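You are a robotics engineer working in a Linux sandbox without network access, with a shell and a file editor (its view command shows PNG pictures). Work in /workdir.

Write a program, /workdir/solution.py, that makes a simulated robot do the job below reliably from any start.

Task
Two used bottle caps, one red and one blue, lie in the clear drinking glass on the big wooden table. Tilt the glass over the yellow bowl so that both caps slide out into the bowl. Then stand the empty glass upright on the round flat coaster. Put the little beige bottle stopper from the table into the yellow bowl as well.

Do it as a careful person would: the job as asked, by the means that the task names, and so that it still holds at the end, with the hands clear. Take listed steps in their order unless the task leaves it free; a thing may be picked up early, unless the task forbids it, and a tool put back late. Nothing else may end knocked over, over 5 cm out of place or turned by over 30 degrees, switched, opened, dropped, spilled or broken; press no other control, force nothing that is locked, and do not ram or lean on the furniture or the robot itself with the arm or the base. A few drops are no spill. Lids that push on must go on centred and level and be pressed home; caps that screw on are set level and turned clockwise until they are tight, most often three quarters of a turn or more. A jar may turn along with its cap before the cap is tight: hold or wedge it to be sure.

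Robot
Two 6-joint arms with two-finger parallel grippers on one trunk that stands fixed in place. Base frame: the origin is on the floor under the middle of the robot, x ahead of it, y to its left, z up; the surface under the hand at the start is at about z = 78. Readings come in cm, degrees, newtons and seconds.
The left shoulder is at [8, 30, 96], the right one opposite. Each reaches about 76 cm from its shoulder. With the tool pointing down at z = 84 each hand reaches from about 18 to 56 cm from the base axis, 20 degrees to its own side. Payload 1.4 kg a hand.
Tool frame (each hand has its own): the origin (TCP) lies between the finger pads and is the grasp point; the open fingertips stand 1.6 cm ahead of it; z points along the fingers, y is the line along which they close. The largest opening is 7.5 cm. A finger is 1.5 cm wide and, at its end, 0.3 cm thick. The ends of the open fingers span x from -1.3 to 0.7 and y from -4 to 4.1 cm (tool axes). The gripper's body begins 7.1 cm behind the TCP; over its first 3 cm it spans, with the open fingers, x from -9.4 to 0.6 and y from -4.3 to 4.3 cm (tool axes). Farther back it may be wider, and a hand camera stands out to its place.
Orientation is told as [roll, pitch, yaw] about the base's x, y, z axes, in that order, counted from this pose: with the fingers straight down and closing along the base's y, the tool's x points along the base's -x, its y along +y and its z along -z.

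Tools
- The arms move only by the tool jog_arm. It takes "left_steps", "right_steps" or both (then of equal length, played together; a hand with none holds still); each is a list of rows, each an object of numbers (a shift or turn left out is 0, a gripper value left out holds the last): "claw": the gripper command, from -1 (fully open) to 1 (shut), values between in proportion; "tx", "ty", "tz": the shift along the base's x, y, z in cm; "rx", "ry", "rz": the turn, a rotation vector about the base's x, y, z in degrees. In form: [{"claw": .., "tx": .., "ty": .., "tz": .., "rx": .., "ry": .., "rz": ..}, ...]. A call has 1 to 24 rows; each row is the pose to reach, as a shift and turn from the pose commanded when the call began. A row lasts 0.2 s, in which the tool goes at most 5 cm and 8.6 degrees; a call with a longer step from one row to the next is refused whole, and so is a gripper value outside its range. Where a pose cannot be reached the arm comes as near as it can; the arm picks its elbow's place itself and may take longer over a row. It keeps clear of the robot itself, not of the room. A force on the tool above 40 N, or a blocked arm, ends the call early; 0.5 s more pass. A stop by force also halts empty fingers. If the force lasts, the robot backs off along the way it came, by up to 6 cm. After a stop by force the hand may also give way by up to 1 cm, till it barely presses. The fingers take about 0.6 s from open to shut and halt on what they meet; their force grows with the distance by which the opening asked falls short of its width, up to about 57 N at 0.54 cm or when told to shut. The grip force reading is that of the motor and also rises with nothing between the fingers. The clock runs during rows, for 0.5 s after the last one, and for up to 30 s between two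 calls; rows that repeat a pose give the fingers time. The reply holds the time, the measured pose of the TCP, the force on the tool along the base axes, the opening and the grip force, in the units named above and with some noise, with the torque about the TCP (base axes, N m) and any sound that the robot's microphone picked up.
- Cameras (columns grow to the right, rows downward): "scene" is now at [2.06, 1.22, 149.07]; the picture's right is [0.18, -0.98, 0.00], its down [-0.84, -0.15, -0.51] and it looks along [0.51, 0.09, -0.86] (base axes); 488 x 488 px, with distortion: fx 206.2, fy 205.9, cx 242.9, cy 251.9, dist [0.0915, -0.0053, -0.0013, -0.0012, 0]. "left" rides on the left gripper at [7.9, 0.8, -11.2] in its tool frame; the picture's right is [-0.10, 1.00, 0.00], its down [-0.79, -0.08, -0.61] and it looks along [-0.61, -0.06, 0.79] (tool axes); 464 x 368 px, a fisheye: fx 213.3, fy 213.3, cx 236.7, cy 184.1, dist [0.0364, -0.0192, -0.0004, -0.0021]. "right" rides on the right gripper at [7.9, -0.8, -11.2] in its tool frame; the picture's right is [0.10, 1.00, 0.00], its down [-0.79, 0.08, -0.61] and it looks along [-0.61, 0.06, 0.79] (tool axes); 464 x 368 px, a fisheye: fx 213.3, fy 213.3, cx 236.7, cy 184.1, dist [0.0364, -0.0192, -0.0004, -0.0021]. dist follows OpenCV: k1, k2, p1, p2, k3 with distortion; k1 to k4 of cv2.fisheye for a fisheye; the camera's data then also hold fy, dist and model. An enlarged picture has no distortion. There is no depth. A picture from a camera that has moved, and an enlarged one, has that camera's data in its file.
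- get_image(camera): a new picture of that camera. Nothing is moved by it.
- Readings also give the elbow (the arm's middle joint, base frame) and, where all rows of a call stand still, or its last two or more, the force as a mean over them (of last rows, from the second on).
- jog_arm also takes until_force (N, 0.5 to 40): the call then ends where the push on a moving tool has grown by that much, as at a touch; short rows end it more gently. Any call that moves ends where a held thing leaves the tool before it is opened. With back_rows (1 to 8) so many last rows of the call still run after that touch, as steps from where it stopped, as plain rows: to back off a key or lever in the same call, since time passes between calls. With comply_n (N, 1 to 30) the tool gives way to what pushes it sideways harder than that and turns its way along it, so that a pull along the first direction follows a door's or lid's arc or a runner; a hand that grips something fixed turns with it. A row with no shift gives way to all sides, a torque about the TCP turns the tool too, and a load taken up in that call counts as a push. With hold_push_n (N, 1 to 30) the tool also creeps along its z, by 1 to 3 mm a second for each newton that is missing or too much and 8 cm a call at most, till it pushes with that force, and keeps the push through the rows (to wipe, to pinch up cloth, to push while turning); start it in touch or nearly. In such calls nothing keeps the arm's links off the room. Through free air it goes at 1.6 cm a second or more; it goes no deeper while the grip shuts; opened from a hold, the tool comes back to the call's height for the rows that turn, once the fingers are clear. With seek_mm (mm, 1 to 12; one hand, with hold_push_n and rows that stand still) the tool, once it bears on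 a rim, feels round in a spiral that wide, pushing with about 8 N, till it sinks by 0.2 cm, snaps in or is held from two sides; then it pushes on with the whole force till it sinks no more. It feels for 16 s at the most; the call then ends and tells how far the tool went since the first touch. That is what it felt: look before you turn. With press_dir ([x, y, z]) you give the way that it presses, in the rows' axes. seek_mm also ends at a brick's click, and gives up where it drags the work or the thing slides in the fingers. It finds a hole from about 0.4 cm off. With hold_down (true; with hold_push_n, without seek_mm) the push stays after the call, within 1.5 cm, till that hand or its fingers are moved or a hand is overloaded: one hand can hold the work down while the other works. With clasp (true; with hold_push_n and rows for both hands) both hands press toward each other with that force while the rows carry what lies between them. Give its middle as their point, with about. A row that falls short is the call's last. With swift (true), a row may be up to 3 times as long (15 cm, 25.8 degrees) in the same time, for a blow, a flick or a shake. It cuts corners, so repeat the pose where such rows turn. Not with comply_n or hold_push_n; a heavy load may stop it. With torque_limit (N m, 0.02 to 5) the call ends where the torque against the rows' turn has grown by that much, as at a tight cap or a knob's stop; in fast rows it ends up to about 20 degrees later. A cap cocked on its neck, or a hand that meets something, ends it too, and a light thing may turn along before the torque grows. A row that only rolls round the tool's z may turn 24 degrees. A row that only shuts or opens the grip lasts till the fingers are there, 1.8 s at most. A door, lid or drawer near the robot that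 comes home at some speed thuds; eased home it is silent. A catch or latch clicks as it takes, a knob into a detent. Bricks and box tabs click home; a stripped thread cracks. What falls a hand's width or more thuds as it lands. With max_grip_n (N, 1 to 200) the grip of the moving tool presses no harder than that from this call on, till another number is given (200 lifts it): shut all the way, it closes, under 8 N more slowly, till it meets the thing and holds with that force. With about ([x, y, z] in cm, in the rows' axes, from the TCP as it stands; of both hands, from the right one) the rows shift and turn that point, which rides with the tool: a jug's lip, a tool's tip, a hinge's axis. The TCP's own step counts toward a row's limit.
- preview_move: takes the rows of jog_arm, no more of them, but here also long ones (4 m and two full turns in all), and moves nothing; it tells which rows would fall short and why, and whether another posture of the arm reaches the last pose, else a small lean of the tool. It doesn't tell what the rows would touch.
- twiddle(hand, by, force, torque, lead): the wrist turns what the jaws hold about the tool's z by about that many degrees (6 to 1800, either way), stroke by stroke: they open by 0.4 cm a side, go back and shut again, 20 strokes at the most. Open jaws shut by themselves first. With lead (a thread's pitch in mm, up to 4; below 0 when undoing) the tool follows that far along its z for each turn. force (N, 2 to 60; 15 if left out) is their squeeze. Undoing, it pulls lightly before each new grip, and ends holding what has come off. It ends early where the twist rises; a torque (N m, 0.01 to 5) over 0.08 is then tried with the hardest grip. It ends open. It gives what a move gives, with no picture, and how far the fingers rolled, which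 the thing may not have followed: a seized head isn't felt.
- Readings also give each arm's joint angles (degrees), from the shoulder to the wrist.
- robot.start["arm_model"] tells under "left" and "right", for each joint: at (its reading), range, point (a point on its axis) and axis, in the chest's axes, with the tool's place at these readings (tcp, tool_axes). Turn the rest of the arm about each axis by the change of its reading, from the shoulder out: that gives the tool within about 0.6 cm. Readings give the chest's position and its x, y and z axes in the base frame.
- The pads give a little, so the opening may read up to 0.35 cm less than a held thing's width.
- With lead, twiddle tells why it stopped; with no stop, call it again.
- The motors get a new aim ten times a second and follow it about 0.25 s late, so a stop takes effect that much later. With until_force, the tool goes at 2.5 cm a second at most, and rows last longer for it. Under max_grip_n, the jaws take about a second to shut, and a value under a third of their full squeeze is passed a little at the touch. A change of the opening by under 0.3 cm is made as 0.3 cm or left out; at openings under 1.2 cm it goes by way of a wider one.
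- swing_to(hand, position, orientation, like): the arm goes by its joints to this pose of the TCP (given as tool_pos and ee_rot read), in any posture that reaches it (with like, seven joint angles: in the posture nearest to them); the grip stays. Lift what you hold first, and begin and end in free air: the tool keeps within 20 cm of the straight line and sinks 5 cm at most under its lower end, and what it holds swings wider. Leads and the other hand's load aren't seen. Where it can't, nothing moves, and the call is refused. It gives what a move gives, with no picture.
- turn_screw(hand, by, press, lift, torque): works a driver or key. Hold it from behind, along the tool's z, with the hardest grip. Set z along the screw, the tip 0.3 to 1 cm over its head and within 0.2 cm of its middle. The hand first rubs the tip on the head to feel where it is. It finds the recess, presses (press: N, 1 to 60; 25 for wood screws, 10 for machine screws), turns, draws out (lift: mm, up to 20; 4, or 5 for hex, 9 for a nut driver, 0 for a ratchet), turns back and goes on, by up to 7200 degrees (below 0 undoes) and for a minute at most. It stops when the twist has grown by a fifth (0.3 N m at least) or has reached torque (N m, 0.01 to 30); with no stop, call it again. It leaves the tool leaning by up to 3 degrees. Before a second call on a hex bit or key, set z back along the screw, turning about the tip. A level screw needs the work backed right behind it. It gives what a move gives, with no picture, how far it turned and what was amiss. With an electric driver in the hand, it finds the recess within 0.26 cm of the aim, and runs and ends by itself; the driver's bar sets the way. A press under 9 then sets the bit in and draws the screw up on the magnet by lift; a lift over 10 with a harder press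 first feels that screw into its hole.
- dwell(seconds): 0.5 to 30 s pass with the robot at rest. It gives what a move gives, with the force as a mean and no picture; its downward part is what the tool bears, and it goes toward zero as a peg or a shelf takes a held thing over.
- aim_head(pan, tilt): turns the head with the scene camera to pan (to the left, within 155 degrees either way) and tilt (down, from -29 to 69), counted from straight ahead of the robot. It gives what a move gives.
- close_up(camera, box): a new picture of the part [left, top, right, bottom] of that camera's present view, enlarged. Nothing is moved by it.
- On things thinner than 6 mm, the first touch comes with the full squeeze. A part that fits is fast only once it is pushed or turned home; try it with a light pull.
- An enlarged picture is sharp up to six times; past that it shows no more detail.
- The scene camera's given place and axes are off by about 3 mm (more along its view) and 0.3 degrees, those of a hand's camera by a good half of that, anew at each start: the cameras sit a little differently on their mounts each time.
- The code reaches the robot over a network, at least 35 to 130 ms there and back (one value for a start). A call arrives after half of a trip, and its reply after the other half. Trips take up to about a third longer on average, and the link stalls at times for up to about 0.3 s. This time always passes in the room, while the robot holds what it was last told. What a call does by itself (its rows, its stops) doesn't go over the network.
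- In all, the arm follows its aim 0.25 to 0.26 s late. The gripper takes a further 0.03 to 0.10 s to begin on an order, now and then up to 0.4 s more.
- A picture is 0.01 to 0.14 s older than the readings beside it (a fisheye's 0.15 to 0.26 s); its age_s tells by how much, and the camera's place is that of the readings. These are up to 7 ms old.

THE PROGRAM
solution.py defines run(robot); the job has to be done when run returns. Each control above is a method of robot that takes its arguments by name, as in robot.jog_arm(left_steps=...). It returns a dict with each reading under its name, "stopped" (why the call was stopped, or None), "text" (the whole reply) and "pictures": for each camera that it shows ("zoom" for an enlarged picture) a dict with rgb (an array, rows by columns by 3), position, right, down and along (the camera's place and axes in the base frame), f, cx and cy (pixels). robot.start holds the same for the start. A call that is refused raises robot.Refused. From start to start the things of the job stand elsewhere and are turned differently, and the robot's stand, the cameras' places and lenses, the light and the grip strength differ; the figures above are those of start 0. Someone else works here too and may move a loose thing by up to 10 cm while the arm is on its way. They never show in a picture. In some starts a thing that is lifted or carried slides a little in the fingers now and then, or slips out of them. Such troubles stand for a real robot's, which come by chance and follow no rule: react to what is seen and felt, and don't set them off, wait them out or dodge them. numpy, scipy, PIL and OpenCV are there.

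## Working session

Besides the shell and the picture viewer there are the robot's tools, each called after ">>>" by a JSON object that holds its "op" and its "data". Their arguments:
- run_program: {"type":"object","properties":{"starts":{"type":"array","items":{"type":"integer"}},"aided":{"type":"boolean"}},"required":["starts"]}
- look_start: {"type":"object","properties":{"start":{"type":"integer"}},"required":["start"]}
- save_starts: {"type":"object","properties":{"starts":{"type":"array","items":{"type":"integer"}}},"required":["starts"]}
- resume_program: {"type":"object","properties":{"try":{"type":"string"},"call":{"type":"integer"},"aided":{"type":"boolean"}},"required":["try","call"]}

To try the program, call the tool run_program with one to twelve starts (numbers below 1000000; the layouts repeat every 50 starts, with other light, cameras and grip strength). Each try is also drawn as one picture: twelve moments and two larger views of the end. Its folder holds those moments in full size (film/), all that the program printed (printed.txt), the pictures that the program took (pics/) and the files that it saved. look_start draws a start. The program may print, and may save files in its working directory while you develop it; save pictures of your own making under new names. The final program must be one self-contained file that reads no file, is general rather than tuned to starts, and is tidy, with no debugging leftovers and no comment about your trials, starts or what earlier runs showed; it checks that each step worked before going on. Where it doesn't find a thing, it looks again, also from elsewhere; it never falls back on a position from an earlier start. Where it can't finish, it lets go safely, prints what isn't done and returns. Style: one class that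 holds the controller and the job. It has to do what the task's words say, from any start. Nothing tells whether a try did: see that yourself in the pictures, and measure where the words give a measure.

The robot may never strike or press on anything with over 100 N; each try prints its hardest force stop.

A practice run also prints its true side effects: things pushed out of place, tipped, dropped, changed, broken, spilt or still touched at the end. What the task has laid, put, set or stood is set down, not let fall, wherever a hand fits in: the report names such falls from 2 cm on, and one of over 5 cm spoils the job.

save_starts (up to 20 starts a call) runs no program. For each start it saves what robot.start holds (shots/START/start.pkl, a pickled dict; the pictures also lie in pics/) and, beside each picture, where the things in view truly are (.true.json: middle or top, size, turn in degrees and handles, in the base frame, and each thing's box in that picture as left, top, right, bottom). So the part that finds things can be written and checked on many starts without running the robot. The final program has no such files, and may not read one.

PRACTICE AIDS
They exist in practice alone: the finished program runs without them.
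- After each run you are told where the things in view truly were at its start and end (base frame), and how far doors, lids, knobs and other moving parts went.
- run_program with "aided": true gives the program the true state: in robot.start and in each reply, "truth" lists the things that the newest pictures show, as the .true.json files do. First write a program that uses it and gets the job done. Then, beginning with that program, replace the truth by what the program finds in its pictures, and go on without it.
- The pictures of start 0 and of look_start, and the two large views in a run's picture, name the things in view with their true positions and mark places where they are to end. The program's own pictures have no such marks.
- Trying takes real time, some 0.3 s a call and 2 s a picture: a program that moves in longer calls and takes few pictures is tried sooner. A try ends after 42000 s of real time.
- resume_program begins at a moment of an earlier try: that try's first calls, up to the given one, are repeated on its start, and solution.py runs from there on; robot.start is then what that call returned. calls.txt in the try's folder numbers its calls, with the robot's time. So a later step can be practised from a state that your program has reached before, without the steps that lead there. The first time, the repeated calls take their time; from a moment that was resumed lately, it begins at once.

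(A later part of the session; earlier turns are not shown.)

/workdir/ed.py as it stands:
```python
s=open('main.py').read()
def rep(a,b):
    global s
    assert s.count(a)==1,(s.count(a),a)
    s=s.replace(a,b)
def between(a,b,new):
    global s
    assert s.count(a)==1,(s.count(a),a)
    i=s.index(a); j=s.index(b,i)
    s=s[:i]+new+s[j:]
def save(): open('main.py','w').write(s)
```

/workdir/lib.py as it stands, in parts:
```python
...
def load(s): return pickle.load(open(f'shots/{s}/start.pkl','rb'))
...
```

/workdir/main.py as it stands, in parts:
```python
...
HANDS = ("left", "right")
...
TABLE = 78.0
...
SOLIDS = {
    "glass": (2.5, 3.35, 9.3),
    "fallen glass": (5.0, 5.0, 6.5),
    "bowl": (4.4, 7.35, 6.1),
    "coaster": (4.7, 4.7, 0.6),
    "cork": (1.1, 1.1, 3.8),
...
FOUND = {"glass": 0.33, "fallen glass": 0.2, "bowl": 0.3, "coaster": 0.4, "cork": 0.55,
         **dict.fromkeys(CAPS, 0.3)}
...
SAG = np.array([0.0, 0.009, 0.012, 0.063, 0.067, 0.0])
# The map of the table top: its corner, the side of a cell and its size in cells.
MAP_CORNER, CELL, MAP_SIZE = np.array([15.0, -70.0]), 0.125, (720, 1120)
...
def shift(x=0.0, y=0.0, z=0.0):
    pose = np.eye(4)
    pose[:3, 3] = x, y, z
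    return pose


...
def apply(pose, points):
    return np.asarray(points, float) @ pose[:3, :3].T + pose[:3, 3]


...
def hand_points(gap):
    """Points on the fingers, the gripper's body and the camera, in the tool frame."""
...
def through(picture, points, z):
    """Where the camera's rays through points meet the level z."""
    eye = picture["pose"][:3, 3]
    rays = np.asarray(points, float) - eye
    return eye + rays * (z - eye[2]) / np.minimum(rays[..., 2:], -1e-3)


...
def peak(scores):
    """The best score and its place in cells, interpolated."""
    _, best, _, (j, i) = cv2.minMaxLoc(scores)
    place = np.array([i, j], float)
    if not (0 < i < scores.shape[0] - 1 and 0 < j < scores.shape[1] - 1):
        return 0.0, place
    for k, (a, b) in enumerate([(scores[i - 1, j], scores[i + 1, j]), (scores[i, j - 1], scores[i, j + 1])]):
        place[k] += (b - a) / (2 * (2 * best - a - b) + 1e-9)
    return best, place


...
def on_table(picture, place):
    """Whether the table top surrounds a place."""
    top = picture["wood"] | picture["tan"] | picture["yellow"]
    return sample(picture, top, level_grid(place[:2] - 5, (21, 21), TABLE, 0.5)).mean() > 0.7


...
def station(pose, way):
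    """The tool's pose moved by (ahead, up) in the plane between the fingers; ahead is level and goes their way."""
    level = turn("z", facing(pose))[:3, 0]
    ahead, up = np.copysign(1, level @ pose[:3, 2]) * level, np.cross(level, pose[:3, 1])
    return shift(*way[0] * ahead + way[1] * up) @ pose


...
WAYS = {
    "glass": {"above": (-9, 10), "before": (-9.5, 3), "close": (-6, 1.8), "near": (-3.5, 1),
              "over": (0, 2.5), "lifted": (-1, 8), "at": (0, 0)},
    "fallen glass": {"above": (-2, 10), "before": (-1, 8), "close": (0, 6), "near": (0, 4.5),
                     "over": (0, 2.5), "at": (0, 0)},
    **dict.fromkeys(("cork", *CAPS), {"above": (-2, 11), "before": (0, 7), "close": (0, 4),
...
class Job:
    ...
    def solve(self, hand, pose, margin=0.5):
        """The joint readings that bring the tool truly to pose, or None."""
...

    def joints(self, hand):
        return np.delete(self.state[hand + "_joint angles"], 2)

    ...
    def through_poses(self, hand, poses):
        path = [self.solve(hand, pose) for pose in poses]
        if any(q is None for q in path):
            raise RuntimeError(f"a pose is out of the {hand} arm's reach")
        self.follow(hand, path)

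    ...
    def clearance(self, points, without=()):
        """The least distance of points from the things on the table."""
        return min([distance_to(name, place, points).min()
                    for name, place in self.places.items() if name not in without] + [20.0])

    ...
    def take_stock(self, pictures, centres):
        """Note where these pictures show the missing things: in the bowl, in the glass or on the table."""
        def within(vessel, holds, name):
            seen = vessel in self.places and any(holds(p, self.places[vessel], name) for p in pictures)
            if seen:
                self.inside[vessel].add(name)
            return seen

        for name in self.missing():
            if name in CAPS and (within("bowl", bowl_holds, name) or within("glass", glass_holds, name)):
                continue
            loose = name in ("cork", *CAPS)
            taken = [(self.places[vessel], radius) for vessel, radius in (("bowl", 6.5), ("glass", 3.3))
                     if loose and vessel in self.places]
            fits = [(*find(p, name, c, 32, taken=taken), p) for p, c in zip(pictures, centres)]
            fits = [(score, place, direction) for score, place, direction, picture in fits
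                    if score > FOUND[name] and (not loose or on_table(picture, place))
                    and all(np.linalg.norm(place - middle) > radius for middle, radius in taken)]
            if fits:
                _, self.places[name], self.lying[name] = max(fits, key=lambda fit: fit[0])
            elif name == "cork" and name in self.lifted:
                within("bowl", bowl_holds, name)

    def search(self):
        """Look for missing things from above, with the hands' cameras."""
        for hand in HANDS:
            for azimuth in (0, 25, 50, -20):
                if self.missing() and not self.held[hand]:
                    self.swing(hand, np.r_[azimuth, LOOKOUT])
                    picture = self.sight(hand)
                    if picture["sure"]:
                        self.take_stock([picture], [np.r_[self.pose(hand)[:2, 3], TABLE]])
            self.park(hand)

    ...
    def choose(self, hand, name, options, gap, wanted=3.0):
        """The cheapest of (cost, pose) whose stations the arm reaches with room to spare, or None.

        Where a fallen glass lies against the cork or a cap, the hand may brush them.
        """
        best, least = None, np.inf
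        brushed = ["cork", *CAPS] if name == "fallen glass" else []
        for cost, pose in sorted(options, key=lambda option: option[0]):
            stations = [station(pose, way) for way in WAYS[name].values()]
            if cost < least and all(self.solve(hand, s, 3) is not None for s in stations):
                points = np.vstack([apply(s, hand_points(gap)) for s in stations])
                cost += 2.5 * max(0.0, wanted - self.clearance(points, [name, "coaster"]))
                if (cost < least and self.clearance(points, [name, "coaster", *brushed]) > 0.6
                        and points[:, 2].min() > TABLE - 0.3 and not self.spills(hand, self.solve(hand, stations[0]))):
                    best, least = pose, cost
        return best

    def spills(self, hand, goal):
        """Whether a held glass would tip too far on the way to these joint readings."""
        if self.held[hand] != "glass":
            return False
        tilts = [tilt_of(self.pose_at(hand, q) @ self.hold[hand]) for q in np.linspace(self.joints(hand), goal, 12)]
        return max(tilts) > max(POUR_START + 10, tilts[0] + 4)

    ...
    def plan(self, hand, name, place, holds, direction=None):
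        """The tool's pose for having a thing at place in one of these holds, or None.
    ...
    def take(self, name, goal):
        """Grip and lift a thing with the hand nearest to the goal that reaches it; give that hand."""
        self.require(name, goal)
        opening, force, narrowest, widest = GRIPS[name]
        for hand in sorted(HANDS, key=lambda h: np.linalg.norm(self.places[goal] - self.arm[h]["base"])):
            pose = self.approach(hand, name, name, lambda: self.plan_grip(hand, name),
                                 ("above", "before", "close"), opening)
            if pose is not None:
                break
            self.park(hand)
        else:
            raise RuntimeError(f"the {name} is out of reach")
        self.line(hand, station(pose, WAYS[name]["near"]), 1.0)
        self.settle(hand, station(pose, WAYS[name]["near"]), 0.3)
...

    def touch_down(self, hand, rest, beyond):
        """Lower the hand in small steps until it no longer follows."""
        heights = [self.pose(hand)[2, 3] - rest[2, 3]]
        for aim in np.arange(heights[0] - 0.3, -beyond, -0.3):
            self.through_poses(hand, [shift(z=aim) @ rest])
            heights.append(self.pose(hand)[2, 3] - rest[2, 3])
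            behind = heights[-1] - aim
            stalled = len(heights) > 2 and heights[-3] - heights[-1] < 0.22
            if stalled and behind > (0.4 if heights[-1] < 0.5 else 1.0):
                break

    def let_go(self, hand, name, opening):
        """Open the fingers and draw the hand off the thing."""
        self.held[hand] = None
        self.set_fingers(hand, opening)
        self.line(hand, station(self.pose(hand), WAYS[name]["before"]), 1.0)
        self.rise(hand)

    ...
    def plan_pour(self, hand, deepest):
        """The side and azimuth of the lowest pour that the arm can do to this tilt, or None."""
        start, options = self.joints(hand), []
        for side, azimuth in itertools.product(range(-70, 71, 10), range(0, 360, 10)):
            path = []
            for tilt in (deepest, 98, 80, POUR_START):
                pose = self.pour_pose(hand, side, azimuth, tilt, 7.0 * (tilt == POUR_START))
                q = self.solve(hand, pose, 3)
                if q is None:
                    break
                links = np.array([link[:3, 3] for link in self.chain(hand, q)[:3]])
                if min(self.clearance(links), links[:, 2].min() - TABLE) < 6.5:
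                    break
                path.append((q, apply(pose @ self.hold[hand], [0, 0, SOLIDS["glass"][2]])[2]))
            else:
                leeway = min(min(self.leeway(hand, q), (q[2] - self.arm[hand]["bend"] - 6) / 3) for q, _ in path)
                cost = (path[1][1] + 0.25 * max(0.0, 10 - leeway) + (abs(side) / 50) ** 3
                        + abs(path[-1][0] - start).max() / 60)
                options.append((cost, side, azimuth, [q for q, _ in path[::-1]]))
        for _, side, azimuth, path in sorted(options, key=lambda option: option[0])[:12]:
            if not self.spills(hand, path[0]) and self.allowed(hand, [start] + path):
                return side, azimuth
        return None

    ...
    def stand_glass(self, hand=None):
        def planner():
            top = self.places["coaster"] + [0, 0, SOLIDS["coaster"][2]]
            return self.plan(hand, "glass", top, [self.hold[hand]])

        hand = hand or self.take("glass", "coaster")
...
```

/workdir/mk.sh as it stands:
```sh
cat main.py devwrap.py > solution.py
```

```bash
cd /workdir; cat > e5.py <<'E'
exec(open('ed.py').read())
rep('''# The map of the table top: its corner''','''# With the elbow folded less than this, the hand's height is hard to control.
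SURE_FOLD = 35
# The map of the table top: its corner''')
rep('''    def joints(self, hand):
''','''    def fold(self, hand, q):
        """How far the elbow is from straight."""
        return q[2] - self.arm[hand]["bend"]

    def nearest_hands(self, name):
        return sorted(HANDS, key=lambda hand: np.linalg.norm(self.places[name] - self.arm[hand]["base"]))

    def joints(self, hand):
''')
rep('(q[2] - self.arm[hand]["bend"] - 6) / 3) for q','(self.fold(hand, q) - 6) / 3) for q')
rep('''        for hand in sorted(HANDS, key=lambda h: np.linalg.norm(self.places[goal] - self.arm[h]["base"])):
''','''        for hand in self.nearest_hands(goal):
''')
between('''            stations = [station(pose, way) for way in WAYS[name].values()]
''','''        return best
''','''            if cost >= least:
                break
            stations = [station(pose, way) for way in WAYS[name].values()]
            joints = [self.solve(hand, s, 3) for s in stations]
            if any(q is None for q in joints):
                continue
            points = np.vstack([apply(s, hand_points(gap)) for s in stations])
            cost += 2.5 * max(0.0, wanted - self.clearance(points, [name, "coaster"]))
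            cost += max(0.0, SURE_FOLD - self.fold(hand, joints[-1])) / 6
            if (cost < least and self.clearance(points, [name, "coaster", *brushed]) > 0.6
                    and points[:, 2].min() > TABLE - 0.3 and not self.spills(hand, joints[0])):
                best, least = pose, cost
''')
between('''    def touch_down(''','''    def let_go(''','''    def touch_down(self, hand, rest, beyond):
        """Lower the hand in small steps until it stays behind; the higher that is, the longer it has to stay."""
        heights = [self.pose(hand)[2, 3] - rest[2, 3]]
        for aim in np.arange(heights[0] - 0.3, -beyond, -0.3):
            self.through_poses(hand, [shift(z=aim) @ rest])
            heights.append(self.pose(hand)[2, 3] - rest[2, 3])
            readings, play, behind = (3, 0.25, 0.4) if heights[-1] < 0.5 else (5, 0.4, 1.4)
            if len(heights) >= readings and np.ptp(heights[-readings:]) < play and heights[-1] - aim > behind:
                return
        if heights[-1] > 2.0:
            raise RuntimeError(f"the {hand} hand doesn't come down")

''')
rep('''        def planner():
            top = self.places["coaster"] + [0, 0, SOLIDS["coaster"][2]]
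            return self.plan(hand, "glass", top, [self.hold[hand]])
''','''        """Stand the glass on the coaster; an arm that has to stretch for it leaves it to the nearer one."""
        def planner():
            top = self.places["coaster"] + [0, 0, SOLIDS["coaster"][2]]
            pose = self.plan(hand, "glass", top, [self.hold[hand]])
            stretched = pose is not None and self.fold(hand, self.solve(hand, pose)) < SURE_FOLD
            return None if stretched and hand != self.nearest_hands("coaster")[0] else pose
''')
rep('''                    if score > FOUND[name] and (not loose or on_table(picture, place))
                    and all(np.linalg.norm(place - middle) > radius for middle, radius in taken)]
''','''                    if score > FOUND[name] and (not loose or on_table(picture, place))
                    and all(np.linalg.norm(place - middle) > radius for middle, radius in taken)
                    and not (name == "glass" and self.is_coaster_edge(picture, place))]
''')
rep('''    def search(self):
''','''    def is_coaster_edge(self, picture, place):
        """Whether what looks like the rim of a glass at place is the coaster behind it."""
        behind = through(picture, place + [0, 0, SOLIDS["glass"][2]], TABLE)
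        return "coaster" in self.places and np.linalg.norm(behind - self.places["coaster"]) < 2.0

    def search(self):
''')
save()
E
python e5.py; cp main.py main_v10.py; python - <<'E'
import pickle,numpy as np
o=pickle.load(open('/workdir/td.pkl','rb'))
for x in sorted(o,key=lambda x:-x[4][-1])[:12]: print(x[1],round(x[0]),x[4].round(1),x[5][-1])
E
sed -n '/def choose/,/return best/p' main.py; sh mk.sh; python -c "import solution"
```

```text
010_start24 81 [3.8 3.9 3.9 3.8 3.7 3.9] 83.4
025_start262 8 [2.6 2.  2.2 3.4] 87.8
013_start109 58 [3.3 3.4 3.3 3.3 3.3] 82.8
010_start20 98 [2.7 2.6 2.5 2.5 2.5 2.6] 82.7
016_start162 8 [2.2 2.3 2.6] 86.7
013_start24 99 [2.5 2.3 1.9 1.9 1.8 1.8 1.8] 82.9
013_start109 68 [2.6 2.5 2.  1.7 1.7 1.7 1.7 1.7] 82.8
010_start16 76 [2.3 1.8 1.5 1.5 1.5 1.4 1.4 1.4 1.6] 82.9
011_start67 98 [2.5 2.3 2.  1.6 1.3 1.3 1.3 1.3 1.3 1.4] 83.1
013_start102 99 [2.4 2.1 1.7 1.4 1.4 1.3 1.3 1.3 1.3] 82.8
011_start27 23 [ 2.6  1.4  1.4  1.7  1.6  1.1  1.   0.5 -0.1 -0.1 -0.1 -0.1  1. ] 84.3
011_start71 47 [ 2.3  2.6  2.   2.1  1.2  0.9  0.5  0.2 -0.  -0.  -0.   0.7] 83.9
    def choose(self, hand, name, options, gap, wanted=3.0):
        """The cheapest of (cost, pose) whose stations the arm reaches with room to spare, or None.

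        Where a fallen glass lies against the cork or a cap, the hand may brush them.
        """
        best, least = None, np.inf
        brushed = ["cork", *CAPS] if name == "fallen glass" else []
        for cost, pose in sorted(options, key=lambda option: option[0]):
            if cost >= least:
                break
            stations = [station(pose, way) for way in WAYS[name].values()]
            joints = [self.solve(hand, s, 3) for s in stations]
            if any(q is None for q in joints):
                continue
            points = np.vstack([apply(s, hand_points(gap)) for s in stations])
            cost += 2.5 * max(0.0, wanted - self.clearance(points, [name, "coaster"]))
            cost += max(0.0, SURE_FOLD - self.fold(hand, joints[-1])) / 6
            if (cost < least and self.clearance(points, [name, "coaster", *brushed]) > 0.6
                    and points[:, 2].min() > TABLE - 0.3 and not self.spills(hand, joints[0])):
                best, least = pose, cost
        return best
```

```bash
cd /workdir; ls; wc -l main.py solution.py; cat main.py
```

```text
body.py
devbase.py
devwrap.py
e1.py
e2.py
e3.py
e4.py
e5.py
ed.py
edit1.py
edit10.py
edit11.py
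edit12.py
edit13.py
edit14.py
edit2.py
edit3.py
edit4.py
edit5.py
edit6.py
edit9.py
ends.py
ends2.py
fallen.pkl
fitg.py
fr.pkl
fs0.pkl
fs1.pkl
gd.pkl
gdata.py
gf.pkl
gfit.py
held.pkl
hf.pkl
jumps.py
lib.py
lying.pkl
main.py
main_v1.py
main_v10.py
main_v2.py
main_v3.py
main_v4.py
main_v5.py
main_v6.py
main_v7.py
main_v8.py
main_v9.py
mk.sh
mont.py
o1.txt
o2.txt
pics
reg.py
runs
sc.npy
scan.py
scen_cork.py
scen_drop.py
scen_lift.py
scen_stop.py
scen_tip.py
scen_tip2.py
shots
show.py
slide.py
solution.py
start0
summ.py
t1.py
t10.py
t11.py
t12.py
t13.py
t14.py
t15.py
t16.py
t17.py
t18.py
t19.py
t2.py
t20.py
t21.py
t22.py
t23.py
t24.py
t25.py
t26.py
t27.py
t28.py
t29.py
t3.py
t30.py
t31.py
t32.py
t33.py
t34.py
t35.py
t36.py
t37.py
t4.py
t40.py
t41.py
t42.py
t43.py
t44.py
t45.py
t46.py
t47.py
t48.py
t49.py
t5.py
t50.py
t51.py
t52.py
t53.py
t54.py
t55.py
t56.py
t57.py
t58.py
t59.py
t6.py
t60.py
t61.py
t7.py
t8.py
t9.py
td.pkl
trace.txt
v
  1383 main.py
  1439 solution.py
  2822 total
"""Pour two bottle caps from a glass into a bowl, stand the glass on a coaster and
put a cork into the bowl.

The head camera finds the things and maps the grain of the table top. Matching a
hand camera's picture with that map tells where the hand truly is. Poses are 4 x 4
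matrices in the base frame, lengths are in cm and angles in degrees.
"""
import collections
import functools
import itertools

import cv2
import numpy as np
from scipy.optimize import least_squares
from scipy.spatial.transform import Rotation

HANDS = ("left", "right")
CAPS = ("red cap", "blue cap")
TABLE = 78.0
# Things as solids of revolution: radius at the foot, radius at the top, height.
# The glass goes by another name, and by the room that it takes, if it falls over.
SOLIDS = {
    "glass": (2.5, 3.35, 9.3),
    "fallen glass": (5.0, 5.0, 6.5),
    "bowl": (4.4, 7.35, 6.1),
    "coaster": (4.7, 4.7, 0.6),
    "cork": (1.1, 1.1, 3.8),
    **dict.fromkeys(CAPS, (1.42, 1.42, 0.6)),
}
BOWL_FLOOR = 0.45
# The colour class of each opaque thing.
COLOUR = {"bowl": "yellow", "coaster": "tan", "cork": "tan", "red cap": "red", "blue cap": "blue"}
# The least score at which a thing counts as found.
FOUND = {"glass": 0.33, "fallen glass": 0.2, "bowl": 0.3, "coaster": 0.4, "cork": 0.55,
         **dict.fromkeys(CAPS, 0.3)}
OPENING = 7.5
# Joint angles out of the head camera's way; and, without the first, high over the table.
PARKED = np.array([-35.0, 0.0, 70.0, 60.0, 90.0, 0.0])
LOOKOUT = np.array([35.0, 50.0, 80.0, 90.0, 0.0])
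# How far each joint trails its command; and, for each cm of the tool's lever about it,
# how much farther it trails and how far it sags under the glass.
FRICTION = np.array([0.2, 0.0, 0.2, 0.35, 0.2, 0.25])
DRAG = np.array([0.0, 0.015, 0.006, 0.004, 0.034, 0.0])
SAG = np.array([0.0, 0.009, 0.012, 0.063, 0.067, 0.0])
# With the elbow folded less than this, the hand's height is hard to control.
SURE_FOLD = 35
# The map of the table top: its corner, the side of a cell and its size in cells.
MAP_CORNER, CELL, MAP_SIZE = np.array([15.0, -70.0]), 0.125, (720, 1120)


# ---------------------------------------------------------------- geometry

def shift(x=0.0, y=0.0, z=0.0):
    pose = np.eye(4)
    pose[:3, 3] = x, y, z
    return pose


def turn(axis, angle):
    """The turn about the x, y or z axis."""
    i, j = {"x": (1, 2), "y": (2, 0), "z": (0, 1)}[axis]
    pose = np.eye(4)
    pose[i, i] = pose[j, j] = np.cos(np.radians(angle))
    pose[j, i] = np.sin(np.radians(angle))
    pose[i, j] = -pose[j, i]
    return pose


def apply(pose, points):
    return np.asarray(points, float) @ pose[:3, :3].T + pose[:3, 3]


def difference(start, end):
    """The shift and the rotation vector that lead from one pose to another."""
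    spin = Rotation.from_matrix(end[:3, :3] @ start[:3, :3].T).as_rotvec(degrees=True)
    return np.r_[end[:3, 3] - start[:3, 3], spin]


def displaced(pose, change):
    """The pose, shifted and turned about its own origin."""
    result = pose.copy()
    result[:3, 3] += change[:3]
    result[:3, :3] = Rotation.from_rotvec(change[3:], degrees=True).as_matrix() @ pose[:3, :3]
    return result


def as_row(change):
    return dict(zip(("tx", "ty", "tz", "rx", "ry", "rz"), change.tolist()))


def row_count(change, step, angle):
    return int(max(np.linalg.norm(change[:3]) / step, np.linalg.norm(change[3:]) / angle)) + 1


def tilt_of(pose):
    return np.degrees(np.arccos(np.clip(pose[2, 2], -1, 1)))


@functools.lru_cache(maxsize=None)
def solid_points(name, rings=2, count=24):
    """Points on the wall of a thing that stands at the origin."""
    foot, top, height = SOLIDS[name]
    angle = np.linspace(0, 2 * np.pi, count, endpoint=False)
    return np.vstack([
        np.c_[r * np.cos(angle), r * np.sin(angle), np.full(count, z)]
        for r, z in zip(np.linspace(foot, top, rings), np.linspace(0, height, rings))])


def lying_points(name, direction):
    """Points on the wall of a cylinder that lies on the origin, with its axis in this direction."""
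    radius, _, height = SOLIDS[name]
    return apply(shift(z=radius) @ turn("z", direction) @ turn("y", 90) @ shift(z=-height / 2), solid_points(name))


def fallen_pose(place, direction):
    """The pose of a glass that lies with its middle over place and its mouth in this direction."""
    return shift(*place) @ turn("z", direction) @ shift(z=2.9) @ turn("y", 86) @ shift(z=-SOLIDS["glass"][2] / 2)


@functools.lru_cache(maxsize=None)
def hand_points(gap):
    """Points on the fingers, the gripper's body and the camera, in the tool frame."""
    points = []
    for z in np.linspace(1.6, -7.1, 10):
        edge = np.interp(-z, [-1.6, 2.5, 3.6, 4.5, 5.8], [-0.6, -3.9, -6.0, -8.0, -8.9])
        thick = np.interp(-z, [-1.6, 5.8], [0.3, 2.7])
        across = np.linspace(edge, 0.7, int((0.7 - edge) / 1.5) + 2)
        faces = [gap / 2, -gap / 2, gap / 2 + thick, -gap / 2 - thick]
        points += itertools.product(across, faces, [z])
    points += itertools.product(np.linspace(-9.4, 0.6, 7), np.linspace(-4.3, 4.3, 7), [-7.1, -9.0])
    points += [(-4.4 + 3.2 * np.cos(a), 3.2 * np.sin(a), z)
               for a in np.arange(10) * np.pi / 5 for z in np.arange(-10.0, -21.0, -2.0)]
    points += itertools.product(np.arange(-1.0, 8.0, 1.5), [-1.0, 1.0], [-11.3, -12.7])
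    points += itertools.product([6.9, 8.6, 10.3], [-2.1, 0.0, 2.1], [-10.5, -12.1, -13.7])
    return np.array(points)


def distance_to(name, place, points):
    """Signed distance of points from a standing thing; the bowl is hollow."""
    foot, top, height = SOLIDS[name]
    r = np.hypot(points[:, 0] - place[0], points[:, 1] - place[1])
    z = points[:, 2] - place[2]
    if name == "bowl":
        along = np.clip(((r - foot) * (top - foot) + z * height) / ((top - foot) ** 2 + height ** 2), 0, 1)
        return np.hypot(r - foot - along * (top - foot), z - along * height) - 0.3
    out, over = r - top, z - height
    return np.where((out > 0) & (over > 0), np.hypot(out, over), np.maximum(out, over))


# ---------------------------------------------------------------- pictures

def camera_pose(picture):
    pose = shift(*picture["position"])
    axes = np.column_stack([picture[key] for key in ("right", "down", "along")])
    pose[:3, :3] = Rotation.from_matrix(axes).as_matrix()
    return pose


def project(picture, points):
    """Pixels of points of the base frame; those far off the lens's axis get -1."""
    local = apply(np.linalg.inv(picture["pose"]), points)
    x, y, z = local[..., 0], local[..., 1], local[..., 2]
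    visible = z > 0.4 * np.linalg.norm(local, axis=-1)
    u, v = x / np.maximum(z, 1e-3), y / np.maximum(z, 1e-3)
    r2 = u * u + v * v + 1e-12
    if picture.get("model") == "fisheye":
        angle = np.arctan(np.sqrt(r2))
        gain = angle * np.polyval([*picture["dist"][::-1], 1], angle ** 2) / np.sqrt(r2)
        u, v = u * gain, v * gain
    elif picture.get("model") == "radial":
        k1, k2, p1, p2, k3 = picture["dist"]
        gain = np.polyval([k3, k2, k1, 1], r2)
        u, v = (u * gain + 2 * p1 * u * v + p2 * (r2 + 2 * u * u),
                v * gain + p1 * (r2 + 2 * v * v) + 2 * p2 * u * v)
    pixels = np.stack([picture["cx"] + picture["f"] * u,
                       picture["cy"] + picture.get("fy", picture["f"]) * v], -1)
    return np.where(visible[..., None], pixels, -1.0)


def level_grid(corner, size, z, cell=CELL):
    x, y = np.meshgrid(*[c + cell * np.arange(n) for c, n in zip(corner, size)], indexing="ij")
    return np.dstack([x, y, np.full_like(x, z)])


def sample(picture, layer, points):
    """The values of a picture's layer at a grid of points; zero where it doesn't reach."""
    pixels = project(picture, points).astype(np.float32)
    return cv2.remap(layer.astype(np.float32), pixels[..., 0], pixels[..., 1], cv2.INTER_LINEAR)


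def through(picture, points, z):
    """Where the camera's rays through points meet the level z."""
    eye = picture["pose"][:3, 3]
    rays = np.asarray(points, float) - eye
    return eye + rays * (z - eye[2]) / np.minimum(rays[..., 2:], -1e-3)


def silhouette(picture, points):
    """The mask of the pixels that the hull of these points covers."""
    pixels = project(picture, points)
    mask = np.zeros(picture["rgb"].shape[:2], np.uint8)
    pixels = pixels[(pixels != -1).any(axis=1)]
    if len(pixels):
        cv2.fillConvexPoly(mask, cv2.convexHull(pixels.round().astype(np.int32)), 1)
    return mask > 0


def layers(picture):
    """Brightness and colour classes, taken relative to the wood in the same picture."""
    rgb = cv2.GaussianBlur(picture["rgb"].astype(np.float32), (0, 0), 0.9) + 4
    warm, sallow = np.log(rgb[..., 0] / rgb[..., 1]), np.log(rgb[..., 1] / rgb[..., 2])
    lit = rgb.max(axis=2) > 45
    likely = lit & (warm > 0.15) & (sallow < 0.8 * warm + 0.08) & (sallow > -0.1)
    usual = [np.median(a[likely]) if likely.sum() > 500 else b for a, b in ((warm, 0.37), (sallow, 0.2))]
    warm, sallow = warm - usual[0], sallow - usual[1]
    yellow = sallow - 0.6 * warm
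    grey = np.log(picture["rgb"].astype(np.float32) @ np.float32([0.3, 0.5, 0.2]) + 8)
    return {
        "grey": grey,
        "ruddy": warm - 0.12 * sallow,
        "wood": lit & (abs(yellow) < 0.135) & (warm > -0.22) & (warm < 0.3),
        "tan": (yellow >= 0.135) & (yellow < 0.48) & (warm > -0.27) & (rgb[..., 0] > 30),
        "yellow": lit & (yellow >= 0.42) & (warm > -0.3),
        "red": lit & (warm > 0.33) & (sallow < 0.5 * warm - 0.12),
        "blue": lit & (warm + sallow < -0.95),
    }


def grain(grey, valid):
    """The fine pattern of the wood with even contrast."""
    weight = valid.astype(np.float32)

    def blur(values, sigma):
        return (cv2.GaussianBlur(values * weight, (0, 0), sigma)
                / (cv2.GaussianBlur(weight, (0, 0), sigma) + 1e-4))

    detail = blur(grey, 0.9) - blur(grey, 7)
    return np.clip(detail / (np.sqrt(blur(detail ** 2, 14)) + 0.004), -3, 3) * weight


def peak(scores):
    """The best score and its place in cells, interpolated."""
    _, best, _, (j, i) = cv2.minMaxLoc(scores)
    place = np.array([i, j], float)
    if not (0 < i < scores.shape[0] - 1 and 0 < j < scores.shape[1] - 1):
        return 0.0, place
    for k, (a, b) in enumerate([(scores[i - 1, j], scores[i + 1, j]), (scores[i, j - 1], scores[i, j + 1])]):
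        place[k] += (b - a) / (2 * (2 * best - a - b) + 1e-9)
    return best, place


def outline_kernels(offsets, band):
    """Two sets of weights: for a band just inside the hull of these points and one just outside."""
    half = int((abs(offsets).max() + band) / CELL) + 2
    hull = cv2.convexHull((offsets[:, ::-1] / CELL * 4 + half * 4 + 1.5).round().astype(np.int32))
    body = cv2.fillConvexPoly(np.zeros((8 * half + 4,) * 2, np.uint8), hull, 1)
    depth = (cv2.distanceTransform(body, cv2.DIST_L2, 5)
             - cv2.distanceTransform(1 - body, cv2.DIST_L2, 5)) * CELL / 4
    bands = (depth > 0) & (depth < band), (depth <= 0) & (depth > -band)
    return [cv2.resize(np.float32(16 * b / b.sum()), (2 * half + 1,) * 2, interpolation=cv2.INTER_AREA)
            for b in bands]


def outline_scores(picture, colour, points, centre, reach):
    """How well a solid, given by points about its foot, fits a colour's outline at the cells around a centre."""
    evidence = 2 * np.float32(picture[colour]) - (
        picture[colour] | picture["wood"] | picture["tan"] | picture["yellow"])
    level, cells = TABLE + points[:, 2].max() * 0.6, int(reach / CELL)
    offsets = through(picture, np.r_[centre[:2], TABLE] + points, level)[:, :2] - centre[:2]
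    if abs(offsets).max() > 25:
        return np.zeros((2 * cells + 1,) * 2, np.float32)
    kernels = outline_kernels(offsets, 0.9 if abs(points[:, :2]).max() > 3 else 0.5)
    margin = cells + len(kernels[0]) // 2
    seen = sample(picture, evidence, level_grid(centre[:2] - margin * CELL, [2 * margin + 1] * 2, level))
    inside, outside = [cv2.matchTemplate(seen, kernel, cv2.TM_CCORR) for kernel in kernels]
    return np.minimum((inside - outside) / 2, np.minimum(inside, -outside) + 0.15)


def rim_scores(picture, centre, reach):
    """How well the thin dark ring of a standing glass's rim shows at the cells around a centre."""
    _, radius, height = SOLIDS["glass"]
    cells, half = int(reach / CELL), int(radius / CELL) + 4
    grid = level_grid(centre[:2] - (cells + half) * CELL, [2 * (cells + half) + 1] * 2, centre[2] + height)
    grey = sample(picture, picture["grey"], grid)
    dark = cv2.morphologyEx(grey, cv2.MORPH_BLACKHAT, cv2.getStructuringElement(cv2.MORPH_ELLIPSE, (7, 7)))
    off = abs(np.hypot(*np.mgrid[-half:half + 1, -half:half + 1]) * CELL - (radius - 0.11))
    ring, beside = np.exp(-(off / 0.1) ** 2), np.exp(-((off - 0.42) / 0.1) ** 2)
    kernel = (ring / ring.sum() - beside / beside.sum()).astype(np.float32)
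    return cv2.matchTemplate(np.clip(dark / 0.35, 0, 1), kernel, cv2.TM_CCORR)


def best_place(scores, centre):
    """The best of the scores around a centre, and its place on the centre's level."""
    score, at = peak(scores)
    return score, centre + [*(at - len(scores) // 2) * CELL, 0]


def find(picture, name, centre, reach, lying=False, taken=()):
    """Score (1 for a perfect fit), place and direction of a thing; the direction is None unless it lies.

    In doubt the thing is taken to lie or stand as `lying` says. It is not sought in the
    circles (middle, radius) that are `taken`.
    """
    if name == "glass":
        return (*best_place(rim_scores(picture, centre, reach), centre), None)
    shapes = {None: solid_points(name)}
    if name == "cork":
        shapes.update({direction: lying_points(name, direction) for direction in range(0, 180, 15)})
    rough = outline_scores(picture, COLOUR[name], shapes[None], centre, reach)
    cells = level_grid(centre[:2] - len(rough) // 2 * CELL, rough.shape, TABLE)
< truncated lines 446-1215 >
...       return [spots[k] for k in order if room[k] > 1.5]

    # ------------------------------------------------------------ taking and putting

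    def approach(self, hand, name, target, planner, ways, gap=None):
        """Go through the stations of planner()'s pose, planning anew when the target has moved.

        Gives that pose as corrected by the last look, or None where the planner finds none.
        """
        hidden = set()
        for _ in range(8):
            pose = planner()
            if pose is None:
                return None
            for way in ways:
                if way == "above" and self.held[hand] != "fallen glass":
                    self.travel(hand, station(pose, WAYS[name][way]), gap)
                else:
                    self.line(hand, station(pose, WAYS[name][way]))
                if target is None:
                    hold = self.hold[hand]
                    self.sight(hand)
                    if self.hold[hand] is not hold:
                        break
                    continue
                last = self.places[target]
                if self.follow_up(hand, target, way, hidden):
                    break
                pose = shift(*self.places[target] - last) @ pose
            else:
                return pose
        raise RuntimeError(f"the {target or name} doesn't stay where it was seen")

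    def take(self, name, goal):
        """Grip and lift a thing with the hand nearest to the goal that reaches it; give that hand."""
        self.require(name, goal)
        opening, force, narrowest, widest = GRIPS[name]
        for hand in self.nearest_hands(goal):
            pose = self.approach(hand, name, name, lambda: self.plan_grip(hand, name),
                                 ("above", "before", "close"), opening)
            if pose is not None:
                break
            self.park(hand)
        else:
            raise RuntimeError(f"the {name} is out of reach")
        self.line(hand, station(pose, WAYS[name]["near"]), 1.0)
        self.settle(hand, station(pose, WAYS[name]["near"]), 0.3)
        self.line(hand, pose, 0.7)
        if np.linalg.norm(difference(self.pose(hand), pose)[:3]) > 1.8:
            self.let_go(hand, name, opening)
            raise RuntimeError(f"something is in the {hand} hand's way to the {name}")
        self.sight(hand)
        self.align(hand, pose, 0.25)
        if name in CAPS:
            self.touch_down(hand, pose, 1.0)
        self.set_fingers(hand, 0.0, max_grip_n=force)
        if not narrowest < self.gap(hand) < widest:
            self.let_go(hand, name, opening)
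            raise RuntimeError(f"the {hand} hand missed the {name}")
        self.hold[hand] = np.linalg.inv(self.pose(hand)) @ shift(*self.places.pop(name)) @ turn("z", facing(pose))
        self.hold[hand][1, 3] -= apply(self.hold[hand], [0, 0, SOLIDS[name][2] / 2])[1]
        self.held[hand], self.width[hand], self.gripped_at[hand] = name, self.gap(hand), pose
        self.lifted.add(name)
        self.rise(hand)
        return hand

    def put(self, hand, target, planner):
        """Set the held thing down with the tool at planner()'s pose; tell whether there was one."""
        name = self.held[hand]
        pose = self.approach(hand, name, target, planner, ("above", "over"))
        if pose is None:
            return False
        self.align(hand, station(pose, WAYS[name]["over"]), 0.3)
        self.touch_down(hand, pose, 0.3 if target in self.inside else 2.5)
        if target not in self.inside:
            self.places[name] = (pose @ self.hold[hand])[:3, 3]
        self.let_go(hand, name, min(self.width[hand] + 1.5, OPENING))
        return True

    def touch_down(self, hand, rest, beyond):
        """Lower the hand in small steps until it stays behind; the higher that is, the longer it has to stay."""
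        heights = [self.pose(hand)[2, 3] - rest[2, 3]]
        for aim in np.arange(heights[0] - 0.3, -beyond, -0.3):
            self.through_poses(hand, [shift(z=aim) @ rest])
            heights.append(self.pose(hand)[2, 3] - rest[2, 3])
            readings, play, behind = (3, 0.25, 0.4) if heights[-1] < 0.5 else (5, 0.4, 1.4)
            if len(heights) >= readings and np.ptp(heights[-readings:]) < play and heights[-1] - aim > behind:
                return
        if heights[-1] > 2.0:
            raise RuntimeError(f"the {hand} hand doesn't come down")

    def let_go(self, hand, name, opening):
        """Open the fingers and draw the hand off the thing."""
        self.held[hand] = None
        self.set_fingers(hand, opening)
        self.line(hand, station(self.pose(hand), WAYS[name]["before"]), 1.0)
        self.rise(hand)

    def set_aside(self, hand):
        """Put the held thing on the table: where the other hand can take it too, anywhere, or where it was."""
        name, other = self.held[hand], HANDS[1 - HANDS.index(hand)]
        for shared, spot in itertools.product((True, False), self.free_spots(name)):
            if shared and name in HOLDS and self.plan(other, name, spot, HOLDS[name][:1]) is None:
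                continue
            if self.put(hand, None, lambda: self.plan_rest(hand, spot)):
                return
        self.put(hand, None, lambda: self.gripped_at[hand])

    # ------------------------------------------------------------ pouring

    def pour_pose(self, hand, side, azimuth, tilt, above=0.0):
        """The tool's pose with the glass tilted over the bowl, as low as the hand allows.

        The glass tips towards azimuth, over the point of its lip that lies `side` degrees round
        from the one farthest from the hand.
        """
        _, radius, height = SOLIDS["glass"]
        lip = self.hold[hand] @ turn("z", side) @ shift(radius, 0, height)
        pose = (shift(*self.places["bowl"]) @ turn("z", azimuth) @ shift(-POUR_LEAD)
                @ turn("y", tilt) @ np.linalg.inv(lip))
        points = apply(pose, self.load_points(hand))
        floor = np.full(len(points), TABLE + above)
        for name, place in self.places.items():
            apart = np.linalg.norm(points[:, :2] - place[:2], axis=1) - SOLIDS[name][1]
            floor = np.maximum(floor, place[2] + SOLIDS[name][2] - 3 * np.maximum(apart - 1.5, 0))
        return shift(z=(floor + 1.7 - points[:, 2]).max()) @ pose

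    def plan_pour(self, hand, deepest):
        """The side and azimuth of the lowest pour that the arm can do to this tilt, or None."""
        start, options = self.joints(hand), []
        for side, azimuth in itertools.product(range(-70, 71, 10), range(0, 360, 10)):
            path = []
            for tilt in (deepest, 98, 80, POUR_START):
                pose = self.pour_pose(hand, side, azimuth, tilt, 7.0 * (tilt == POUR_START))
                q = self.solve(hand, pose, 3)
                if q is None:
                    break
                links = np.array([link[:3, 3] for link in self.chain(hand, q)[:3]])
                if min(self.clearance(links), links[:, 2].min() - TABLE) < 6.5:
                    break
                path.append((q, apply(pose @ self.hold[hand], [0, 0, SOLIDS["glass"][2]])[2]))
            else:
                leeway = min(min(self.leeway(hand, q), (self.fold(hand, q) - 6) / 3) for q, _ in path)
                cost = (path[1][1] + 0.25 * max(0.0, 10 - leeway) + (abs(side) / 50) ** 3
                        + abs(path[-1][0] - start).max() / 60)
                options.append((cost, side, azimuth, [q for q, _ in path[::-1]]))
        for _, side, azimuth, path in sorted(options, key=lambda option: option[0])[:12]:
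            if not self.spills(hand, path[0]) and self.allowed(hand, [start] + path):
                return side, azimuth
        return None

    def allowed(self, hand, corners):
        """Whether the robot would follow this path by the joints without falling short."""
        start = self.chain(hand, self.command[hand])[3]
        path = [q for a, b in zip(corners, corners[1:]) for q in np.linspace(a, b, 6)[1:]]
        rows = [as_row(difference(start, self.chain(hand, q)[3])) for q in path]
        return "fall short" not in self.robot.preview_move(**{hand + "_steps": rows})["text"]

    def caps_in_glass(self, hand):
        """Whether the hand's camera shows a cap at the bottom of the held glass."""
        picture = self.sight(hand)
        bottom = silhouette(picture, apply(self.pose(hand) @ self.hold[hand], solid_points("glass", 4)[:48]))
        bottom &= ~silhouette(picture, self.places["bowl"] + solid_points("bowl") * [0.8, 0.8, 0.7])
        return max((picture[COLOUR[cap]] & bottom).sum() for cap in CAPS) > 60

    def pour(self, hand):
        """Tilt the held glass over the bowl until it is empty; tell whether this hand and hold can."""
        tilts, hidden = [116, 110, 105], set()
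        self.require("bowl")
        self.sight(hand)
        for _ in range(8):
            if self.held_by_rim(hand):
                return False
            for deepest in tilts:
                choice = self.plan_pour(hand, deepest)
                if choice:
                    break
            else:
                return False
            self.travel(hand, self.pour_pose(hand, *choice, POUR_START, 7.5))
            if self.follow_up(hand, "bowl", "above", hidden):
                continue
            self.line(hand, shift(z=0.8) @ self.pour_pose(hand, *choice, 72), 1.0)
            if self.follow_up(hand, "bowl", "over", hidden):
                continue
            self.align(hand, self.pour_pose(hand, *choice, 72), 0.5)
            path = [self.pour_pose(hand, *choice, tilt) for tilt in np.arange(74, deepest + 1, 1.5)]
            self.through_poses(hand, path)
            self.state = self.robot.dwell(seconds=1.0)
            self.through_poses(hand, [shift(z=0.8) @ pose for pose in path[::-2]])
            self.line(hand, self.pour_pose(hand, *choice, POUR_START, 7.5))
            if not self.caps_in_glass(hand):
                return True
            tilts = [min(deepest + 14, 140), deepest + 7, deepest]
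        raise RuntimeError("the glass is not emptied over the bowl")

    # ------------------------------------------------------------ the job

    def empty_glass(self):
        hand = self.take("glass", "bowl")
        if self.pour(hand):
            self.inside["glass"].clear()
            self.stand_glass(hand)
        else:
            self.set_aside(hand)

    def right_glass(self):
        """Stand a fallen glass up; if the hand's hold doesn't allow that, lay it round for a better one."""
        hand = self.take("fallen glass", "fallen glass")
        mouth = 180 * round((self.lying["fallen glass"] - facing(self.pose(hand))) / 180)
        lying = fallen_pose((0, 0, 0), mouth)
        leaning = self.hold[hand] @ lying
        upright = leaning @ turn("z", -np.degrees(np.arctan(leaning[1, 0] / leaning[1, 1])))
        if upright[2, 2] < -0.35:
            self.held[hand], self.hold[hand] = "glass", upright
        else:
            self.hold[hand] = upright @ np.linalg.inv(lying)
        self.set_aside(hand)

    def stand_glass(self, hand=None):
        """Stand the glass on the coaster; an arm that has to stretch for it leaves it to the nearer one."""
        def planner():
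            top = self.places["coaster"] + [0, 0, SOLIDS["coaster"][2]]
            pose = self.plan(hand, "glass", top, [self.hold[hand]])
            stretched = pose is not None and self.fold(hand, self.solve(hand, pose)) < SURE_FOLD
            return None if stretched and hand != self.nearest_hands("coaster")[0] else pose

        hand = hand or self.take("glass", "coaster")
        self.require("coaster")
        if not self.put(hand, "coaster", planner):
            self.set_aside(hand)

    def put_into(self, vessel, name):
        hand = self.take(name, vessel)
        self.require(vessel)
        if not self.put(hand, vessel, lambda: self.plan_into(hand, vessel)):
            self.set_aside(hand)

    def glass_on_coaster(self):
        """Whether the rim is where it would be with the glass in the coaster's middle; notes its place if near."""
        if not {"glass", "coaster"} <= set(self.places):
            return False
        rim = self.places["glass"] + [0, 0, SOLIDS["glass"][2]]
        foot = through(self.view, rim, rim[2] + SOLIDS["coaster"][2]) - [0, 0, SOLIDS["glass"][2]]
        off = np.linalg.norm(foot[:2] - self.places["coaster"][:2])
        if off < SOLIDS["coaster"][0]:
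            self.places["glass"] = foot
        return off < 1.5

    def open_steps(self):
        """What the last survey shows as not done, in order: what is amiss, and the step that mends it."""
        steps = []
        if "fallen glass" in self.places:
            steps.append(("the glass lies on its side", self.right_glass))
        steps += [(f"the {cap} lies on the table", functools.partial(self.put_into, "glass", cap))
                  for cap in CAPS if cap in self.places]
        if self.inside["glass"]:
            steps.append(("the caps are not poured out", self.empty_glass))
        if not self.glass_on_coaster():
            steps.append(("the glass does not stand on the coaster", self.stand_glass))
        if "cork" not in self.inside["bowl"]:
            steps.append(("the cork is not in the bowl", functools.partial(self.put_into, "bowl", "cork")))
        return steps

    def free_hands(self):
        """Set down what is still held, and open the fingers clear of the things."""
        for hand in HANDS:
            self.rise(hand)
            if self.held[hand]:
                self.set_aside(hand)
            elif self.gap(hand) < OPENING - 0.5:
                self.set_fingers(hand, OPENING)

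    def attempt(self, step):
        """Do a step and tell whether it ran through."""
        try:
            step()
            return True
        except (RuntimeError, self.robot.Refused) as mishap:
            print(f"Mishap: {mishap}")
            return False

    def run(self):
        """Survey the table, do the first open step, and so on; a step that keeps failing is put off."""
        failures = collections.Counter()
        for rounds_left in range(ROUNDS, -1, -1):
            self.attempt(self.free_hands)
            if self.attempt(self.survey) and not any(self.held.values()):
                steps = self.open_steps()
                if not steps:
                    break
                if rounds_left:
                    text, step = min(steps, key=lambda entry: failures[entry[0]] // PATIENCE)
                    failures[text] += not self.attempt(step)
        amiss = [text for text, _ in self.open_steps()]
        amiss += [f"the {cap} is not seen in the bowl" for cap in CAPS if cap in self.missing()]
        if amiss:
            print(f"Not done: {'; '.join(amiss)}.")
        else:
            print("Done: the caps and the cork are in the bowl, and the glass stands on the coaster.")


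def run(robot):
    Job(robot).run()
```

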